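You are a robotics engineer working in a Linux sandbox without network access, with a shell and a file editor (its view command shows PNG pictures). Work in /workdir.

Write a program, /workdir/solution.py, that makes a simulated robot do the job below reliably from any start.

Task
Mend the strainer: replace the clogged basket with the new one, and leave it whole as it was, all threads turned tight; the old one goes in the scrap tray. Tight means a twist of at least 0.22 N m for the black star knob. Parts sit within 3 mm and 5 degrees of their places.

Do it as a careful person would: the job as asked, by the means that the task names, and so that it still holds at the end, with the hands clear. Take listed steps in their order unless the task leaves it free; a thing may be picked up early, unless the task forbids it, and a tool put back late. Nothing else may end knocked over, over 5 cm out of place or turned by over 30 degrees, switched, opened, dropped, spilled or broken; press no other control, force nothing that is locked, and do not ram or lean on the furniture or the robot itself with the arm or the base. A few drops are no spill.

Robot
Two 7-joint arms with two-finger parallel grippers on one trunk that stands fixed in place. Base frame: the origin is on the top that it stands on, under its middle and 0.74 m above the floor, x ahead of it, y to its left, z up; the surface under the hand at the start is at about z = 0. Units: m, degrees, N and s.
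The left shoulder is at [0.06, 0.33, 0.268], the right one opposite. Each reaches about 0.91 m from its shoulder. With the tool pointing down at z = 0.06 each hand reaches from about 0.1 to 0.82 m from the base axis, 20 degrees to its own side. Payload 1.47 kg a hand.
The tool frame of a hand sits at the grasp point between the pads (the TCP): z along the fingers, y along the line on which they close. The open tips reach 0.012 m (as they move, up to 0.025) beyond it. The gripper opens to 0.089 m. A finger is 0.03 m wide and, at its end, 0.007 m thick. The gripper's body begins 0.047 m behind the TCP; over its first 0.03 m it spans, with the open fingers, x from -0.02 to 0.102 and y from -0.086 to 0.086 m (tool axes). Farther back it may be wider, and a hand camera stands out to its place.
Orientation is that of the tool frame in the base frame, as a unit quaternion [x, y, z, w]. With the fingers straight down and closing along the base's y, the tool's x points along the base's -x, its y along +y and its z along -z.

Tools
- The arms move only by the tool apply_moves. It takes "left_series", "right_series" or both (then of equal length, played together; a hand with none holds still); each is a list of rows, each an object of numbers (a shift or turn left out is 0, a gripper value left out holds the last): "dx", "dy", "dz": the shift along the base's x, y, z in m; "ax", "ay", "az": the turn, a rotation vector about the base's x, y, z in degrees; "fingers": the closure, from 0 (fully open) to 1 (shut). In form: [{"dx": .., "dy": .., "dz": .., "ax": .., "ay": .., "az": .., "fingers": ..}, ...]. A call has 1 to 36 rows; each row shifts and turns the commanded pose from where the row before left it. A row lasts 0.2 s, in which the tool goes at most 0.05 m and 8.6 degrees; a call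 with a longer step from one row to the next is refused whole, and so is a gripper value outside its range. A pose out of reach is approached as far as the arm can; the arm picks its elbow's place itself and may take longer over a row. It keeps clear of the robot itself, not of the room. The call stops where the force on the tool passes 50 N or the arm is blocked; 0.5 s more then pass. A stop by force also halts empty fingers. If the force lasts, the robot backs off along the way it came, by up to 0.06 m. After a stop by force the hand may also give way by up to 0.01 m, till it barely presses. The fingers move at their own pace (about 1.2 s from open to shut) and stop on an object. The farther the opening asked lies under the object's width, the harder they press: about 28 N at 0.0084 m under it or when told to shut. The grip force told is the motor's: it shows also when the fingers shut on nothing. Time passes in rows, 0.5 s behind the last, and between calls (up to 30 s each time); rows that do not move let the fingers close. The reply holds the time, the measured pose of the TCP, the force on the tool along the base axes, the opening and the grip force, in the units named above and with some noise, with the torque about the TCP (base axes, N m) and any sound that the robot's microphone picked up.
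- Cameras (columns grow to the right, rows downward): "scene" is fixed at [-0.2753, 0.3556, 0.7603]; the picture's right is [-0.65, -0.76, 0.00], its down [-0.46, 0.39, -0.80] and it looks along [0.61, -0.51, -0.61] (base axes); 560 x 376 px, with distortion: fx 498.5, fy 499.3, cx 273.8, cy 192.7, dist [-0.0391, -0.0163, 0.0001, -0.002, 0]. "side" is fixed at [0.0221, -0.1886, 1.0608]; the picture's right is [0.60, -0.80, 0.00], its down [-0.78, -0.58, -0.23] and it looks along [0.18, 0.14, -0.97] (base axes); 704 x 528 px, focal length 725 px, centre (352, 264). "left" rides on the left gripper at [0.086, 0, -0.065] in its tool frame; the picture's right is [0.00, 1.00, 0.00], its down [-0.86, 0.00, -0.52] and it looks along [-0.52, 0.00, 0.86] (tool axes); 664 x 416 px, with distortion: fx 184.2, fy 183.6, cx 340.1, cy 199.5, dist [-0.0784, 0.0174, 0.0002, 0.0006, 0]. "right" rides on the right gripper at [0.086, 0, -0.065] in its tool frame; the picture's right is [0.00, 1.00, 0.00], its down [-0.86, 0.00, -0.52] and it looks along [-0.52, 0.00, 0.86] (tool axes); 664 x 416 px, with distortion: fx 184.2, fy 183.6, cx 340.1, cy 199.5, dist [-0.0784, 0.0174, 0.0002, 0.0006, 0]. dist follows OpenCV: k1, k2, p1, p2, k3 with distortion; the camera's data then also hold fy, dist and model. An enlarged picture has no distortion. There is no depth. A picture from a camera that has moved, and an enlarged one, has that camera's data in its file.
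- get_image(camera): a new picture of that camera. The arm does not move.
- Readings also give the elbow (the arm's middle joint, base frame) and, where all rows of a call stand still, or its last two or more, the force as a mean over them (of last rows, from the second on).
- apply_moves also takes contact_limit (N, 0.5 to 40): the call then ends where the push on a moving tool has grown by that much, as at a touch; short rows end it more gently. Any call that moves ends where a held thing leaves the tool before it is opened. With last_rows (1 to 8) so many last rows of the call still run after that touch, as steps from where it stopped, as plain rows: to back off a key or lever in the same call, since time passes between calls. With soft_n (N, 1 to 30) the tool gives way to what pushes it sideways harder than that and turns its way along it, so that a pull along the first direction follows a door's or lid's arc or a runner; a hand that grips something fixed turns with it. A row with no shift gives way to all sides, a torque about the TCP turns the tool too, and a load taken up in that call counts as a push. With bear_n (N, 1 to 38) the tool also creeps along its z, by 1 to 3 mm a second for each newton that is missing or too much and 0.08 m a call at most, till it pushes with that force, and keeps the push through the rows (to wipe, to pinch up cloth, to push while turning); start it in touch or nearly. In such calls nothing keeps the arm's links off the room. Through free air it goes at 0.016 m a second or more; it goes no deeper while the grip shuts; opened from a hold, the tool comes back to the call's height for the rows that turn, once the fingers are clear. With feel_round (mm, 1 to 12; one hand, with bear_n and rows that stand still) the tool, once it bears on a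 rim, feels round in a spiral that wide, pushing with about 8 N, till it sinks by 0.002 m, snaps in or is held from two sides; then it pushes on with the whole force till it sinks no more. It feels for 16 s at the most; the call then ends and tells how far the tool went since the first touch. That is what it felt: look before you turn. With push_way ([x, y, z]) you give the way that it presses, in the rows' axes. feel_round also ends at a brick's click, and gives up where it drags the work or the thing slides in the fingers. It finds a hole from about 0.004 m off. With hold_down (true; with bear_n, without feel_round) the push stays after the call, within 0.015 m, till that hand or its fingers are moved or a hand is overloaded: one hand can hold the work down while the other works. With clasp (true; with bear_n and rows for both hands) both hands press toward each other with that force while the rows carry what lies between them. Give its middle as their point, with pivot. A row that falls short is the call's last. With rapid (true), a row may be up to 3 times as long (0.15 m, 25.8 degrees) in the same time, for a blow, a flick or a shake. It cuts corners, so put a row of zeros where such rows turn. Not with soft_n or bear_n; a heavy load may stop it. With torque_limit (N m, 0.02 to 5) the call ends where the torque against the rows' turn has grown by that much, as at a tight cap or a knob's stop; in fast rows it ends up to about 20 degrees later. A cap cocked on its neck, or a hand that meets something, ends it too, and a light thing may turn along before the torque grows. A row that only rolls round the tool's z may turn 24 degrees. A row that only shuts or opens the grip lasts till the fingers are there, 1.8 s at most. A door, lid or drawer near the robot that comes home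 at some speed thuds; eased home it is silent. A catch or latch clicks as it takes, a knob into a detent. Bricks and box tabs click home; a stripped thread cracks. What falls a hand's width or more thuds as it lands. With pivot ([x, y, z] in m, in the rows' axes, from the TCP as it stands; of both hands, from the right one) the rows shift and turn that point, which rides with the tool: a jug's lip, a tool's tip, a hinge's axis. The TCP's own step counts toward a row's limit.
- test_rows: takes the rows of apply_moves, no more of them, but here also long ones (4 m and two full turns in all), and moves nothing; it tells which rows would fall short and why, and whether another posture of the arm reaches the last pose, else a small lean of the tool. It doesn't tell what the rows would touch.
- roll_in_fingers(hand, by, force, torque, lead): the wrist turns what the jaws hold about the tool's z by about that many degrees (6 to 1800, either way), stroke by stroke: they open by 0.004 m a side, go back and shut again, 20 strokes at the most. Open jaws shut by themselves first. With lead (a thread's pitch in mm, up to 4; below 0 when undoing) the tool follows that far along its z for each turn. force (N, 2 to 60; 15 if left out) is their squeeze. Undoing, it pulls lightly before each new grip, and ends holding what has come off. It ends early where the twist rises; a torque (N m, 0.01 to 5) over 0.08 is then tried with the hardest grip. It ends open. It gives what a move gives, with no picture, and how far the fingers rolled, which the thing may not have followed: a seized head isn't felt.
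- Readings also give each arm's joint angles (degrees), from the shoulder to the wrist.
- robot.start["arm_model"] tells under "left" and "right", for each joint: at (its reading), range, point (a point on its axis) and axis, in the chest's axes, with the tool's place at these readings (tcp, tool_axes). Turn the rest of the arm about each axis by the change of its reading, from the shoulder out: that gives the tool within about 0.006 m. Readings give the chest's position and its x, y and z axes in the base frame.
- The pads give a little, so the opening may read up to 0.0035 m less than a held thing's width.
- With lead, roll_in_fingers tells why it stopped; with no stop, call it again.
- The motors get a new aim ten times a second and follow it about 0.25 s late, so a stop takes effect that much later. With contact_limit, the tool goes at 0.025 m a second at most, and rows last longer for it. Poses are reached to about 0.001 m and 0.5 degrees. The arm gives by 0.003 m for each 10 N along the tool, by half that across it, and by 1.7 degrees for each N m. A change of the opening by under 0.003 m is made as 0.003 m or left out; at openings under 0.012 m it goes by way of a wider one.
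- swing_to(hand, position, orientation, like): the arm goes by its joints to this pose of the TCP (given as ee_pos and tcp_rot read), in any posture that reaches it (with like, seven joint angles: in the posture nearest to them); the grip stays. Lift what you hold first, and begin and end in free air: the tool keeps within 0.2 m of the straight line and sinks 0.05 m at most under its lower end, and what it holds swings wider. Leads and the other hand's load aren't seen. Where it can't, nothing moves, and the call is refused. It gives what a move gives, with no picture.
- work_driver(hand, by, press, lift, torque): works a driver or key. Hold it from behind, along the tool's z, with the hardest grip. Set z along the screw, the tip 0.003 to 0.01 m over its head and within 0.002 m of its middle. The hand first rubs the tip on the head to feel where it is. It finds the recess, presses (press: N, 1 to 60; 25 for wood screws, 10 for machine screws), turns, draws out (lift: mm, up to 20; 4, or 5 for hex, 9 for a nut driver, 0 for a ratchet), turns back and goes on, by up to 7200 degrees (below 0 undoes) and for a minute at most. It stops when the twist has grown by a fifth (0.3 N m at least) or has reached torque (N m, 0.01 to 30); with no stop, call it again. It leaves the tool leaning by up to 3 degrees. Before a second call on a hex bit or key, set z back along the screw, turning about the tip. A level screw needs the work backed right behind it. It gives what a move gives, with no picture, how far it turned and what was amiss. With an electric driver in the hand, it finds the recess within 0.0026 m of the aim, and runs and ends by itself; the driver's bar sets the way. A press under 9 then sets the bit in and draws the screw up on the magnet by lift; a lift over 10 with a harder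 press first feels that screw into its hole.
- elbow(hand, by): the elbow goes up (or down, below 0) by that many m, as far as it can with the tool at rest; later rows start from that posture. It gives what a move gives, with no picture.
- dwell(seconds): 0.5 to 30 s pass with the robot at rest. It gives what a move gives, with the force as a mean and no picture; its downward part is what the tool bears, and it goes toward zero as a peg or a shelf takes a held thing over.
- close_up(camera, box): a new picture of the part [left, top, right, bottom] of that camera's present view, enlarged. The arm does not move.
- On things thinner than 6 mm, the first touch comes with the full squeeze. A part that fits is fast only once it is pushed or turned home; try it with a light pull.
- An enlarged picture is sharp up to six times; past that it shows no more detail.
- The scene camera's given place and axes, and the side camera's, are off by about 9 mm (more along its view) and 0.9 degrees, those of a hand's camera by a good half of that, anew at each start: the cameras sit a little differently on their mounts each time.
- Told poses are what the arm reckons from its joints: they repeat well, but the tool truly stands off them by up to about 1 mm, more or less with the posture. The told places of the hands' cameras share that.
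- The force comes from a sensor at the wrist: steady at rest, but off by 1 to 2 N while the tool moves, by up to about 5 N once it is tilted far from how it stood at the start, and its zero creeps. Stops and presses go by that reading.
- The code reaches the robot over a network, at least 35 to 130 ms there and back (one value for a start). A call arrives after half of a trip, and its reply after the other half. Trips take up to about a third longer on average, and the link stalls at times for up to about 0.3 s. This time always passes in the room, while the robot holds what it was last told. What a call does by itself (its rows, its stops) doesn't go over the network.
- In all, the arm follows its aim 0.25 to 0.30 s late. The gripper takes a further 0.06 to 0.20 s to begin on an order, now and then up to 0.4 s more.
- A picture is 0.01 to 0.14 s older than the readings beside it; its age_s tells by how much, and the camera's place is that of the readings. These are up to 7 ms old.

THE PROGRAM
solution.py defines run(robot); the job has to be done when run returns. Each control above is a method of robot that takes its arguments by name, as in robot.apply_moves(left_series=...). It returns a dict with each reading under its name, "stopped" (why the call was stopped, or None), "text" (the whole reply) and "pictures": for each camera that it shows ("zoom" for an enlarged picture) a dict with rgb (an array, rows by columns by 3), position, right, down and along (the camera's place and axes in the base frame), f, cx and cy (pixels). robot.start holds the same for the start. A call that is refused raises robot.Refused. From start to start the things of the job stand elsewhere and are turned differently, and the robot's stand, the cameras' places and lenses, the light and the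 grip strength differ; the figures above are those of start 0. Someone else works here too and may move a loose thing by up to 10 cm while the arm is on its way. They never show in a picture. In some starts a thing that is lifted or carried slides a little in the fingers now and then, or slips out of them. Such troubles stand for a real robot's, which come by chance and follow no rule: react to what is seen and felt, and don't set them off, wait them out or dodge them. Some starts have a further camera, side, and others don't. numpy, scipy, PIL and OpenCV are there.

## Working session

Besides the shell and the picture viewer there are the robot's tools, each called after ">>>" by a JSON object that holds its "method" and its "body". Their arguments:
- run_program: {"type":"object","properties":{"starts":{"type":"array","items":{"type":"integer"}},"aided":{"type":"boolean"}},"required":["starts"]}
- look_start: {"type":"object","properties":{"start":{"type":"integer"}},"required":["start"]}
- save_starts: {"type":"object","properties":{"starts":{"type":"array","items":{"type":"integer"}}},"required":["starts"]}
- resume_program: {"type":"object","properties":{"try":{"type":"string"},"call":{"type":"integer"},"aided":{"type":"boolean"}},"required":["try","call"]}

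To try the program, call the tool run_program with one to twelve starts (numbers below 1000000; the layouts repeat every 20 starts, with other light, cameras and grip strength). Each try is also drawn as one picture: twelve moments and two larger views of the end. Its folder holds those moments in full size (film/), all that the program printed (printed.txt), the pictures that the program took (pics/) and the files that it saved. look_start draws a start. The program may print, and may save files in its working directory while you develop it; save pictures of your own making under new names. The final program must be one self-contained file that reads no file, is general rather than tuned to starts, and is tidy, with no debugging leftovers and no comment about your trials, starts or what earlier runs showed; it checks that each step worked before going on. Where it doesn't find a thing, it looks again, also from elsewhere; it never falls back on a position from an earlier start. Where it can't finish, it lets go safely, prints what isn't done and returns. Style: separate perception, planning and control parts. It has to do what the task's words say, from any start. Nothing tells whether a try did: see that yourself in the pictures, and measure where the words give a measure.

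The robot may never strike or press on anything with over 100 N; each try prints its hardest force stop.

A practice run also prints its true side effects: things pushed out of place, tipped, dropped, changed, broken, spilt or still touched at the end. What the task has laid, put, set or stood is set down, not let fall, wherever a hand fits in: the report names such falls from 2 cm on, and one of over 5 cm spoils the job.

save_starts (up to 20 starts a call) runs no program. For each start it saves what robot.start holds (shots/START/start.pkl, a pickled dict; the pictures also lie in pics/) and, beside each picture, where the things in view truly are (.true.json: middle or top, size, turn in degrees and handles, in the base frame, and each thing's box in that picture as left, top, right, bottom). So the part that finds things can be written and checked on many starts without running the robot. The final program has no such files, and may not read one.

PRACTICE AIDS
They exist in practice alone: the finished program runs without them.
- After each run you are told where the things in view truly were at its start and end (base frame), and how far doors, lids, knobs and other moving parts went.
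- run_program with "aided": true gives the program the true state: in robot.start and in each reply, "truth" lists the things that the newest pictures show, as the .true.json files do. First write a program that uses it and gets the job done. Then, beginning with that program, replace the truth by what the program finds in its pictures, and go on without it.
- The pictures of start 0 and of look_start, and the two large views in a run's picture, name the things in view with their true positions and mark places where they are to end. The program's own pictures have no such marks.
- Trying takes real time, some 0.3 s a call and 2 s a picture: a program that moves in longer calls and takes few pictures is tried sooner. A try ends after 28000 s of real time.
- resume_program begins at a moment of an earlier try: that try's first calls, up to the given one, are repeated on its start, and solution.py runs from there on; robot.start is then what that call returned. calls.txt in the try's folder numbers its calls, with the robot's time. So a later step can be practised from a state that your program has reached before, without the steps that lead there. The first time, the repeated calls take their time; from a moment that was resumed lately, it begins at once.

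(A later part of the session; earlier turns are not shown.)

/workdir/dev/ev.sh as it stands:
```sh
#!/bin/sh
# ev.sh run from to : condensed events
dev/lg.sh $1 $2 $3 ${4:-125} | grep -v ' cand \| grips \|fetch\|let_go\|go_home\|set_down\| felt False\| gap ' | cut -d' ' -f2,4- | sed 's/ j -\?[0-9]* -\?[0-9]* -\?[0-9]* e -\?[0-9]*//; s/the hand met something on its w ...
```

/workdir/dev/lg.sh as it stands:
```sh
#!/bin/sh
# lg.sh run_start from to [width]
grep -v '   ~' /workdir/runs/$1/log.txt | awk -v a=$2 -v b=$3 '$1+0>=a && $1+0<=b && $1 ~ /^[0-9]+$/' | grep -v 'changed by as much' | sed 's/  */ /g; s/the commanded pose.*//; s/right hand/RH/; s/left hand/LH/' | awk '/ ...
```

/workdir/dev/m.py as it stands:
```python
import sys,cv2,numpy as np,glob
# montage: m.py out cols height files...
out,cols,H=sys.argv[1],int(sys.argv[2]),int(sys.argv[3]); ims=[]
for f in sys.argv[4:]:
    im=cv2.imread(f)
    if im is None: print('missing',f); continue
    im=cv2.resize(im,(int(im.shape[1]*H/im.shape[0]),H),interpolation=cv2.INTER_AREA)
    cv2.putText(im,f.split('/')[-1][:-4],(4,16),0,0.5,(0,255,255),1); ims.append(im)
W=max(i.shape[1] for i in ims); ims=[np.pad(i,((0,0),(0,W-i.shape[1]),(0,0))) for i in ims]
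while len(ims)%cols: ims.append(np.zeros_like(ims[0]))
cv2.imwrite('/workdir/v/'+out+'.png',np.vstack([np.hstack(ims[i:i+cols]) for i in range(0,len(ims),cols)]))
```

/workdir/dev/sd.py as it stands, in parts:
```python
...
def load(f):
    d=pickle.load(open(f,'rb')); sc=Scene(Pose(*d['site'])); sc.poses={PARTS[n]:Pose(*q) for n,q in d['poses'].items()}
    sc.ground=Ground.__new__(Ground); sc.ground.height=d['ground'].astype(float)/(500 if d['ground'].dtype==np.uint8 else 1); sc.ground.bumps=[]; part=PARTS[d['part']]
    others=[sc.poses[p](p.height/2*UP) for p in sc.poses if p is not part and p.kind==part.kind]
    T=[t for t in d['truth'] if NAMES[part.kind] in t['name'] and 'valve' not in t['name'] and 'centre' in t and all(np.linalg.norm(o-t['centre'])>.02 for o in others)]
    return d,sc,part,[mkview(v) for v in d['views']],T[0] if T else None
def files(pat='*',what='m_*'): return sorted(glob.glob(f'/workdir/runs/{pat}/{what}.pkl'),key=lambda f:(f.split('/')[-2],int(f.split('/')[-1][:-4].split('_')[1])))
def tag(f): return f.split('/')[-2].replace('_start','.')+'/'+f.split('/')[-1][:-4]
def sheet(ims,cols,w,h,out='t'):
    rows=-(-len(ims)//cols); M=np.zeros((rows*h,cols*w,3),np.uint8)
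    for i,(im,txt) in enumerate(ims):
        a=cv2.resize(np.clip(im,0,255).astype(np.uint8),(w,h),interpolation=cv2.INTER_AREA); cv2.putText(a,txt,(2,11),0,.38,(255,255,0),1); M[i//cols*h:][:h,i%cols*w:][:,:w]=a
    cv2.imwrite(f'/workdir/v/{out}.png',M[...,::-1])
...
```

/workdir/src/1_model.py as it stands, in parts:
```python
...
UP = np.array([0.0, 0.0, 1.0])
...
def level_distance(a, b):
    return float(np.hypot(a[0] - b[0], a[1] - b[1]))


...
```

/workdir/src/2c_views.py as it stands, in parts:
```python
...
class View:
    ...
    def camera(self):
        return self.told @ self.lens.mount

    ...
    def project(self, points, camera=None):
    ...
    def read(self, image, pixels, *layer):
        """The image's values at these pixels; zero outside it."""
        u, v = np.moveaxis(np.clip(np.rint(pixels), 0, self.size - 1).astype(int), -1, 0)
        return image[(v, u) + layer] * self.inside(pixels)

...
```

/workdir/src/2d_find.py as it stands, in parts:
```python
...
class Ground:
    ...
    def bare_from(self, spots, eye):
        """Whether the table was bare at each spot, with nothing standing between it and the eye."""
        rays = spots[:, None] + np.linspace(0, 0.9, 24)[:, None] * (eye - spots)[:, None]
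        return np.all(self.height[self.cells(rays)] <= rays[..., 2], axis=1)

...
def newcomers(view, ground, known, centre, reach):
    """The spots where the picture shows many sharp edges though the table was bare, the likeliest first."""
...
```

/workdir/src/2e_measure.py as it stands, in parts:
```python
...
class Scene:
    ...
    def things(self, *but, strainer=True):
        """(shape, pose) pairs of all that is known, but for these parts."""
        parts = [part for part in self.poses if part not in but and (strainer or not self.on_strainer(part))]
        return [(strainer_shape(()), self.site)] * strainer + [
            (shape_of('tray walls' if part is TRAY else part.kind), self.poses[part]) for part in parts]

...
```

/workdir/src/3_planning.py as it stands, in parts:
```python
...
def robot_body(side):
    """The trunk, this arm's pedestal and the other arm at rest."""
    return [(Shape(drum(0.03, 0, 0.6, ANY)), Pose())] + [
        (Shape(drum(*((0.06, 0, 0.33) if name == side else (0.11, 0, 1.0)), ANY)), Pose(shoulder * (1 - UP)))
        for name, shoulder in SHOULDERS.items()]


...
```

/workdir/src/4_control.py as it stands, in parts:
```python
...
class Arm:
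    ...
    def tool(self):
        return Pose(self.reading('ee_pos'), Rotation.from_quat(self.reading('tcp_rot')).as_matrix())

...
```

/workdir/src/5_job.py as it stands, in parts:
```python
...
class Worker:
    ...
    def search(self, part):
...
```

```bash
cd /workdir; for d in runs/023_*; do grep -B4 '!!.*blocked' $d/log.txt | grep ' at \|!!' | sed 's/  */ /g; s/the commanded.*//; s/Setback stopped in//' | cut -c1-120 | sed "s/^/${d#*start}/"; done | head -50
```

```text
504 690 1003.1 at right [ 0.3216 -0.143 0.2993] yaw 106 lean 0 cost 0.1 j -4 -2 78 e -0
504 695 1012.2 at right [ 0.1273 -0.0928 0.3001] yaw 4 lean 0 cost 0.1 j 29 24 91 e -4
504 698 1015.3 !!  row 13 (right hand): the arm was blocked (forearm on something outside); 
504 901 1312.4 at right [ 0.3198 -0.1443 0.3001] yaw 106 lean 0 cost 0.1 j -11 -6 78 e -0
504 904 1320.5 at right [ 0.1372 -0.0899 0.3001] yaw 2 lean 0 cost 0.1 j 25 19 88 e -2
504 907 1323.5 !!  row 12 (right hand): the arm was blocked (forearm on something outside); 
5041055 1543.8 at right [ 0.0954 -0.0617 0.3001] yaw 13 lean 0 cost 0.7 j 17 12 83 e -1
5041058 1546.1 !!  row 5 (right hand): the arm was blocked (forearm on something outside); 
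5041244 1806.7 at right [ 0.2411 -0.0618 0.2999] yaw -14 lean 0 cost 0.1 j 3 1 78 e -0
5041247 1811.6 at right [ 0.2411 -0.0619 0.2998] yaw 126 lean 0 cost 0.1 j -21 -12 79 e -1
5041250 1814.8 !!  row 9 (right hand): the arm was blocked (forearm on something outside); 
510 748 1070.0 at left [0.6174 0.0705 0.2999] yaw 48 lean -0 NONE j -0 0 85 e -0
510 748 1070.0 at left [0.6174 0.0705 0.2999] yaw 48 lean -0 NONE j -0 0 85 e -0
510 752 1082.8 at left [0.2415 0.2891 0.3001] yaw 118 lean -0 cost 1.3 j 0 0 92 e -0
510 755 1085.7 !!  row 8 (left hand): the arm was blocked (forearm on something outside); 
510 761 1091.8 !!  row 8 (left hand): the arm was blocked; 
510 782 1119.2 at left [ 0.424 -0.1695 0.3 ] yaw -126 lean -0 cost 1.4 j -16 8 87 e -0
510 787 1125.8 at left [ 0.4247 -0.1696 0.2998] yaw 14 lean 0 cost 1.4 j -38 20 88 e -1
510 790 1132.5 !!  row 16 (left hand): the arm was blocked (forearm on something outside); 
510 812 1158.0 at left [ 0.4248 -0.1695 0.3003] yaw -126 lean -0 cost 1.4 j -34 18 88 e -1
510 817 1164.5 at left [ 0.4248 -0.1689 0.2997] yaw 14 lean 0 cost 1.4 j -56 33 91 e -2
510 820 1171.1 !!  row 15 (left hand): the arm was blocked (forearm on something outside); 
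510 875 1209.4 at left [ 0.4255 -0.1696 0.2993] yaw 14 lean -0 cost 1.4 j -33 18 88 e -1
510 878 1216.2 !!  row 16 (left hand): the arm was blocked (forearm on something outside); 
510 899 1240.6 at left [ 0.4254 -0.1687 0.2996] yaw -126 lean 0 cost 1.4 j -28 15 88 e -0
510 904 1247.2 at left [ 0.4254 -0.1696 0.3003] yaw 14 lean 0 cost 1.4 j -52 30 91 e -2
510 907 1253.9 !!  row 15 (left hand): the arm was blocked (forearm on something outside); 
5101017 1407.8 at left [0.6172 0.0704 0.2998] yaw 48 lean -0 NONE j 0 0 85 e -0
5101017 1407.8 at left [0.6172 0.0704 0.2998] yaw 48 lean -0 NONE j 0 0 85 e -0
5101021 1421.0 at left [0.238 0.2884 0.2998] yaw 119 lean -0 cost 1.3 j 0 0 92 e -0
5101024 1423.9 !!  row 8 (left hand): the arm was blocked (forearm on something outside); 
5101029 1428.8 !!  row 8 (left hand): the arm was blocked; 
5101052 1457.6 at left [ 0.4242 -0.1699 0.3 ] yaw -126 lean 0 cost 1.4 j -16 8 86 e -0
5101057 1464.2 at left [ 0.4242 -0.1697 0.3007] yaw 14 lean -0 cost 1.4 j -36 20 88 e -1
5101060 1471.0 !!  row 15 (left hand): the arm was blocked (forearm on something outside); 
5101079 1493.9 at left [ 0.4251 -0.17 0.2999] yaw -126 lean 0 cost 1.4 j -33 18 88 e -1
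5101084 1500.4 at left [ 0.4243 -0.1706 0.3004] yaw 14 lean -0 cost 1.4 j -55 33 92 e -2
5101087 1507.0 !!  row 15 (left hand): the arm was blocked (forearm on something outside); 
5101141 1544.7 at left [ 0.4248 -0.1708 0.3006] yaw 14 lean -0 cost 1.4 j -34 18 88 e -1
5101144 1551.2 !!  row 16 (left hand): the arm was blocked (forearm on something outside); 
5101166 1577.0 at left [ 0.4235 -0.1698 0.2998] yaw -126 lean -0 cost 1.4 j -33 18 88 e -1
5101171 1583.5 at left [ 0.4242 -0.1705 0.2996] yaw 14 lean 0 cost 1.4 j -54 32 91 e -2
5101174 1590.2 !!  row 15 (left hand): the arm was blocked (forearm on something outside); 
5101323 1751.8 at left [0.617 0.071 0.3002] yaw 48 lean 0 NONE j -8 4 86 e -0
5101323 1751.8 at left [0.617 0.071 0.3002] yaw 48 lean 0 NONE j -8 4 86 e -0
5101327 1763.0 at left [0.2399 0.2874 0.3001] yaw 118 lean 0 cost 1.3 j -4 -3 92 e -0
5101330 1765.5 !!  row 6 (left hand): the arm was blocked (forearm on something outside); 
5101336 1771.2 !!  row 8 (left hand): the arm was blocked; 
511 461 722.8 at right [ 0.4145 -0.3646 0.3001] yaw -52 lean 0 cost 1.6 j -28 -13 77 e -1
511 464 726.2 !!  row 10 (right hand): the arm was blocked (forearm on something outside); 
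```

```bash
cd /workdir; python3 dev/m.py t 4 300 runs/023_start510/ground.png runs/023_start511/ground.png runs/023_start505/ground.png runs/023_start518/ground.png; ls runs/023_start510/film | head -20
```

```text
00_0s.png
01_61s.png
02_107s.png
03_174s.png
04_283s.png
05_436s.png
06_604s.png
07_796s.png
08_987s.png
09_1216s.png
10_1507s.png
11_1775s.png
```

View /workdir/v/t.png

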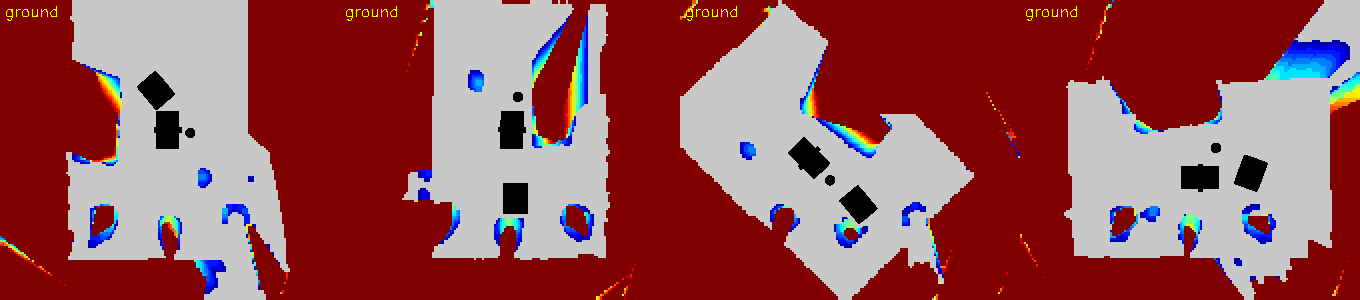

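View /workdir/runs/023_start510/film.png

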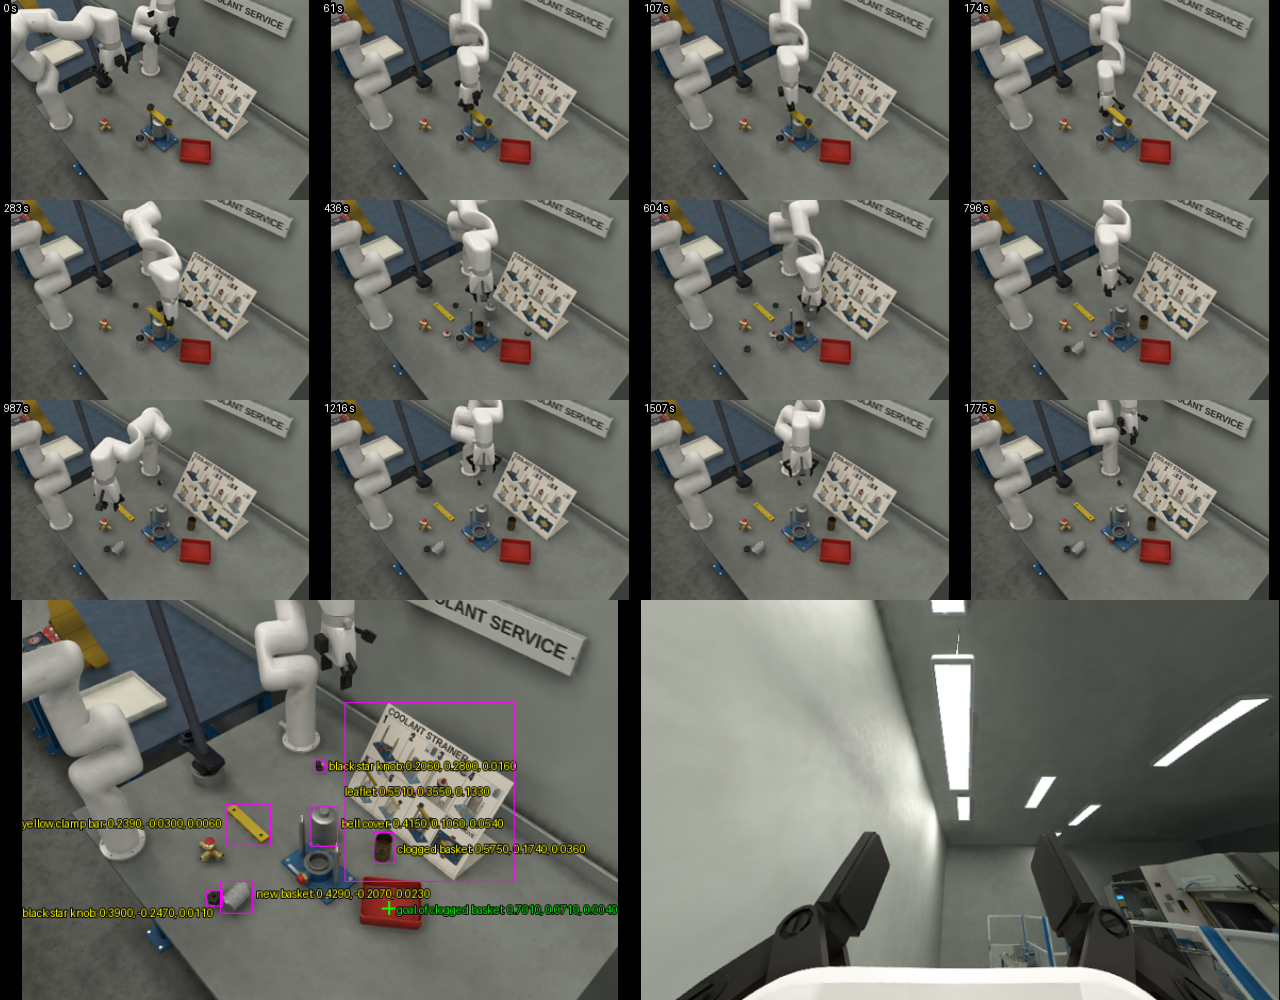

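```bash
cd /workdir; cat > /tmp/f.py <<'E'
exec(open('/workdir/dev/sd.py').read())
ims=[]
for run,a,b in (('511',384,470),('518',294,440),('505',308,410)):
    for f in [f for f in files('023_start'+run,'m_*_new') if a<int(f.split('_')[-2])<b][:4]:
        d,sc,part,V,T=load(f); v=V[0]; cen=d['pose'][0]
        c={'511':[.1656,.261,.016],'518':[.491,.151,.015],'505':[.686,.291,.016]}[run]; c=np.array(c)
        im=v.rgb.copy(); px=v.project(c).astype(int); cv2.circle(im,tuple(px.tolist()),16,(0,255,0),1)
        C=newcomers(v,sc.ground,sc.things(part)+robot_body('left' if v.tool.p[1]>9 else 'right'),cen,.55)
        for p in C[:3]: cv2.circle(im,tuple(v.project(p).astype(int).tolist()),10,(255,0,255),1)
        foot=c*(1-UP)+(c-v.camera.p)*(1-UP)*c[2]/(v.camera.p[2]-c[2])
        ims.append((im,f"{tag(f)} bare {sc.ground.bare_from(foot[None],v.camera.p)[0]} d {level_distance(c,v.camera.p):.2f}"))
sheet(ims,4,400,250)
E
OMP_NUM_THREADS=1 python3 /tmp/f.py
```

```text
(no output)
```

View /workdir/v/t.png

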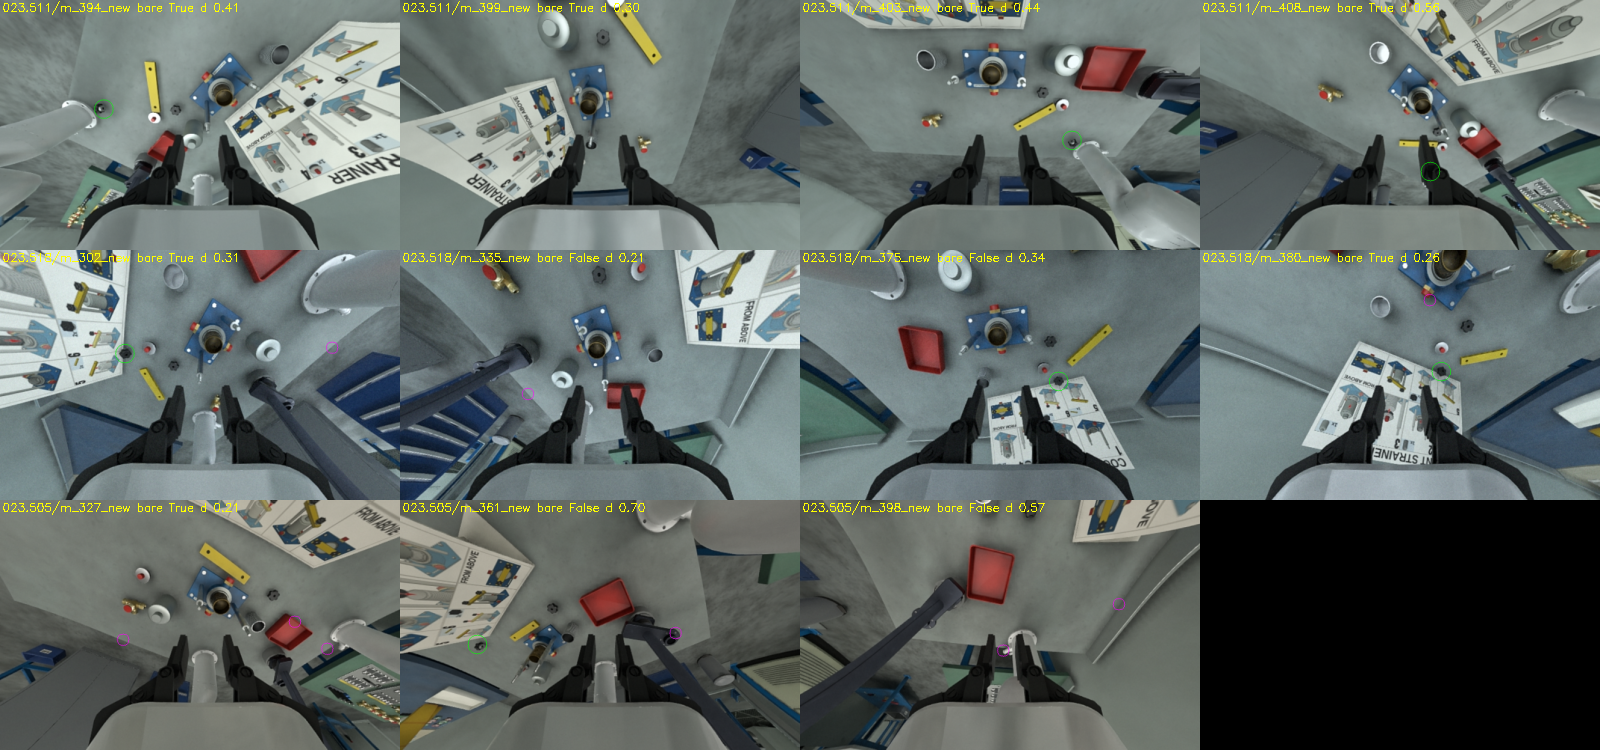

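```bash
cd /workdir; cat > /tmp/g.py <<'E'
import glob,re
for f in sorted(glob.glob('runs/01[457]_*/log.txt')+glob.glob('runs/02[123]_*/log.txt')):
    L=open(f).read().split('\n'); out=[]
    for i,l in enumerate(L):
        if 'left the tool' in l and 'apply_moves' in l and '!!' not in l:
            row=re.search(r'row (\d+)',l)[1]
            part=re.search(r'Lost the (.*?) was',' '.join(L[i+1:i+3])); 
            prev=[x for x in L[:i] if 'set_down' in x or 'unscrew' in x][-1].split()[2:]
            nxt=[x for x in L[i:i+60] if 'identify' in x or 'seated' in x]
            t=re.search(r'ttilt (\d+)',nxt[0]) if nxt else None
            out.append(f"{part and part[1]} r{row} {' '.join(prev)[9:]} {'seated' if nxt and 'seated' in nxt[0] else ''} t{t and t[1]}")
    print(f[5:].split('/')[0].replace('_start','.'),out) if out else None
E
python3 /tmp/g.py
```

```text
014.3 ['bell cover r7 TableGoal  t0', 'bell cover r7 SeatGoal  t90']
014.5 ['bell cover r6 SeatGoal  t0']
015.0 ['clamp bar r6 TableGoal  tNone']
015.1 ['bell cover r5 TableGoal  t0']
015.5 ['bell cover r5 TableGoal  t0']
015.7 ['clamp bar r5 TableGoal  tNone']
015.9 ['new basket r9 _Stand  t0', 'second knob r6 _Stand  t0']
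017.200 ['magnet plug r10 SeatGoal  t0']
017.202 ['bell cover r36 TableGoal  t90', 'None r1 SeatGoal  tNone', 'clamp bar r5 TableGoal  tNone']
017.204 ['clamp bar r5 SeatGoal  t0']
017.206 ['magnet plug r6 SeatGoal  t0']
017.209 ['new basket r5 SeatGoal seated t0']
021.304 ['magnet plug r9 SeatGoal  t0']
021.306 ['clogged basket r19 TrayGoal  t90']
021.307 ['bell cover r7 TableGoal seated t0']
021.317 ['clamp bar r5 TableGoal seated t0']
022.306 ['magnet plug r5 SeatGoal  t0', 'bell cover r5 SeatGoal  t0']
023.502 ['new basket r10 _Stand seated t90']
023.505 ['clamp bar r10 TableGoal  t0', 'new basket r5 TableGoal  t0']
023.518 ['clamp bar r5 TableGoal seated t0']
```

```bash
cd /workdir; dev/ev.sh 023_start502 478 615 130 70; echo; dev/ev.sh 023_start502 250 365 130 200 | grep -v '^[0-9]* at ' | head -30
```

```text
480 at right [ 0.1768 -0.0631 0.2441] yaw 139 lean -15 cost 2.8
481 rest new basket 0.54 [ 0.2051 -0.0883 0.0231] yaw -130 tilt 90 err [-0. -0.7 -0.1] ttilt 90
485 at right [ 0.1767 -0.0644 0.2429] yaw 139 lean -15 cost 2.8
488 rest new basket 0.19 [ 0.2134 -0.0775 0.0226] yaw -119 tilt 90 err [ 3.9 3.9 -0.2] ttilt 90
488 !! Lost the new basket 
492 search new basket
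494 at right [ 0.2049 -0.0885 0.2999] yaw 59 lean 0 cost 0.0
495 new [[0.17, -0.116]] truth [([0.178, -0.064, 0.023], 90)]
499 at right [ 0.1697 -0.1169 0.2996] yaw -7 lean -0 cost 0.1
503 at right [ 0.1695 -0.1166 0.3 ] yaw 133 lean 0 cost 0.1
504 identify new basket 2s 0.49 [ 0.1508 -0.0409 0.0224] yaw 49 tilt 90 err [ 0. -0.4 -0.7] ttilt 90
508 at right [ 0.1704 -0.1161 0.4204] yaw 133 lean -0 cost 0.0
511 calibrate
515 at left [ 0.3107 -0.0996 0.3 ] yaw -169 lean 0 cost 0.2
521 at left [ 0.3105 -0.1002 0.3007] yaw -60 lean 0 cost 0.0
527 at left [ 0.3101 -0.1005 0.3 ] yaw 50 lean -0 cost 0.2
529 calib 0.58 [ 0.3109 -0.0993 0. ] yaw 90 tilt 0 [-2.4 1.6 -4.7] err [ 42.9 -299.3 152. ] ttilt 0
533 at left [ 0.1798 -0.0649 0.107 ] yaw -41 lean -15 cost 4.0
534 rest new basket 0.44 [ 0.1512 -0.0392 0.0218] yaw 49 tilt 90 err [ 0.4 1.1 -1.1] ttilt 90
538 at left [ 0.1795 -0.064 0.1075] yaw -41 lean -15 cost 3.0
540 rest new basket 0.64 [ 0.1507 -0.039 0.0219] yaw 49 tilt 90 err [-0.1 1.3 -0.9] ttilt 90
545 at left [ 0.154 -0.018 0.0879] yaw -150 lean 60 cost 1.6
546 held new basket 0.64 moved [ 0.2 0.7 -0.2] lean 76.7 err [-0.3 1. -1.8] ttilt 163
550 at left [ 0.1554 -0.0182 0.0882] yaw -150 lean 60 cost 1.6
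551 felt True dz 2.6 [0.6 0.5 0.6]
556 at left [ 0.157 -0.0191 0.1232] yaw -150 lean 60 cost 0.0
557 rest new basket 0.33 [ 0.1691 -0.0103 0.0065] yaw -150 tilt 0 err [1.1 1.7 6.5] ttilt 180
557 !! Lost the new basket 
561 search new basket
565 at left [ 0.1591 -0.0162 0.3 ] yaw -44 lean 0 cost 0.6
566 new [[0.169, -0.139], [0.16, -0.0], [0.288, 0.533]] truth [([0.168, -0.012, 0.036], 180)]
570 at left [ 0.1683 -0.0987 0.2997] yaw -147 lean -0 cost 1.1
575 at left [ 0.1687 -0.1391 0.3001] yaw -7 lean 0 cost 0.6
576 identify new basket 2s 0.11 [ 0.1733 -0.1759 0.023 ] yaw 166 tilt 89 err [ 13.6 -128.9 -12.6] ttilt 180
580 at left [ 0.1607 -0.001 0.3001] yaw -143 lean -0 cost 0.1
585 at left [ 0.1608 -0.0007 0.2992] yaw -3 lean -0 cost 0.1
586 identify new basket 1s 0.41 [ 0.1707 -0.012 0.0719] yaw 177 tilt 180 err [ 2.7 0. -0.1] ttilt 180
590 at left [ 0.1721 -0.0147 0.1186] yaw -75 lean -30 cost 10.2
591 rest new basket 0.44 [ 0.1693 -0.0143 0.0717] yaw 176 tilt 180 err [ 1.3 -2.3 -0.3] ttilt 180
593 at left [ 0.1701 -0.0172 0.1194] yaw -75 lean -30 cost 10.2
595 rest new basket 0.58 [ 0.168 -0.0114 0.0716] yaw 175 tilt 180 err [ 0. 0.6 -0.4] ttilt 180
600 at left [ 0.1941 -0.0167 0.1949] yaw -135 lean 60 cost 4.0
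601 held new basket 0.46 moved [ 1.2 0.8 -1.4] lean 149.8 err [0.3 1.6 0.4] ttilt 90
605 at left [ 0.1937 -0.0182 0.1954] yaw -135 lean 60 cost 4.1
607 felt True dz 4.2 [0.7 0.3 0.2]
612 at left [ 0.1952 -0.0191 0.1952] yaw -134 lean 60 cost 0.0
612 !! Lost the new basket 

253 rest plug 0.80 [ 0.4736 -0.459 -0. ] yaw 0 tilt 0 err [ 0.6 -0. -0.5] ttilt 0
258 rest new basket 0.77 [ 0.2185 -0.0023 0.0001] yaw -1 tilt 0 err [ 0.5 -0.3 0.1] ttilt 0
264 rest new basket 0.70 [ 0.2186 -0.0027 0.0001] yaw -1 tilt 0 err [ 0.6 -0.7 0.1] ttilt 0
268 . apply_moves | heard: thud
268 DROP new basket [ 0.3002 -0.0889 0.2807]
271 search new basket
281 seated new basket 0.45 [ 0.3106 -0.1 0.0301] yaw 90 tilt 0 err [193.6 -99. 43.1] ttilt 90
286 rest new basket 0.48 [ 0.3109 -0.0999 0.0301] yaw 91 tilt 0 err [193.9 -98.9 43.1] ttilt 90
292 rest new basket 0.28 [ 0.3107 -0.1001 0.03 ] yaw 92 tilt 0 err [193.7 -99.1 43. ] ttilt 90
295 . apply_moves stopped in row 10 (RH): the held thing left the tool; 
295 !! Lost the new basket 
300 search new basket
310 seated new basket 0.21 [ 0.3251 -0.1071 0.0357] yaw 92 tilt 0 err [ 208. -105.8 48.7] ttilt 90
315 new [[0.155, -0.14], [0.13, -0.01]] truth [([0.117, -0.001, 0.023], 90)]
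325 identify new basket 1s 0.11 [ 0.2035 -0.1262 0.0225] yaw -45 tilt 90 err [ 61.3 -150.9 -0.2] ttilt 90
335 identify new basket 1s 0.58 [0.0847 0.0126 0.0235] yaw 68 tilt 90 err [1.1 0. 0.3] ttilt 90
340 rest new basket 0.65 [0.0844 0.0127 0.0222] yaw 68 tilt 90 err [ 0.8 0.2 -0.6] ttilt 90
346 rest new basket 0.36 [0.0822 0.0147 0.0214] yaw 64 tilt 89 err [-2. 1. -0.9] ttilt 90
353 held new basket 0.46 moved [-0.7 -0.3 0.3] lean 59.7 err [-0.2 0. -0.5] ttilt 1
358 felt True dz 4.3 [-0.2 0.7 0.5]
362 rest new basket 0.48 [ 0.1705 -0.02 0.0001] yaw -135 tilt 0 err [0.5 0. 0.1] ttilt 0
362 RECOVERED new basket 133
```

```bash
cd /workdir && cat build.sh && wc -l src/* && ls runs | tail -20
```

```text
#!/bin/sh
# build.sh [dev] [extra files]
cd /workdir; cat src/*.py > solution.py
if [ "$1" = dev ]; then shift; cat dev/hooks.py "$@" >> solution.py; fi
python3 -m py_compile solution.py && wc -l solution.py
  175 src/1_model.py
  134 src/2a_shapes.py
   79 src/2b_models.py
  208 src/2c_views.py
  224 src/2d_find.py
  127 src/2e_measure.py
  465 src/3_planning.py
  146 src/4_control.py
  442 src/5_job.py
 2000 total
022_start406
022_start408
022_start410
022_start412
022_start414
022_start415
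022_start416
022_start418
023_start500
023_start501
023_start502
023_start504
023_start505
023_start506
023_start509
023_start510
023_start511
023_start513
023_start514
023_start518
```

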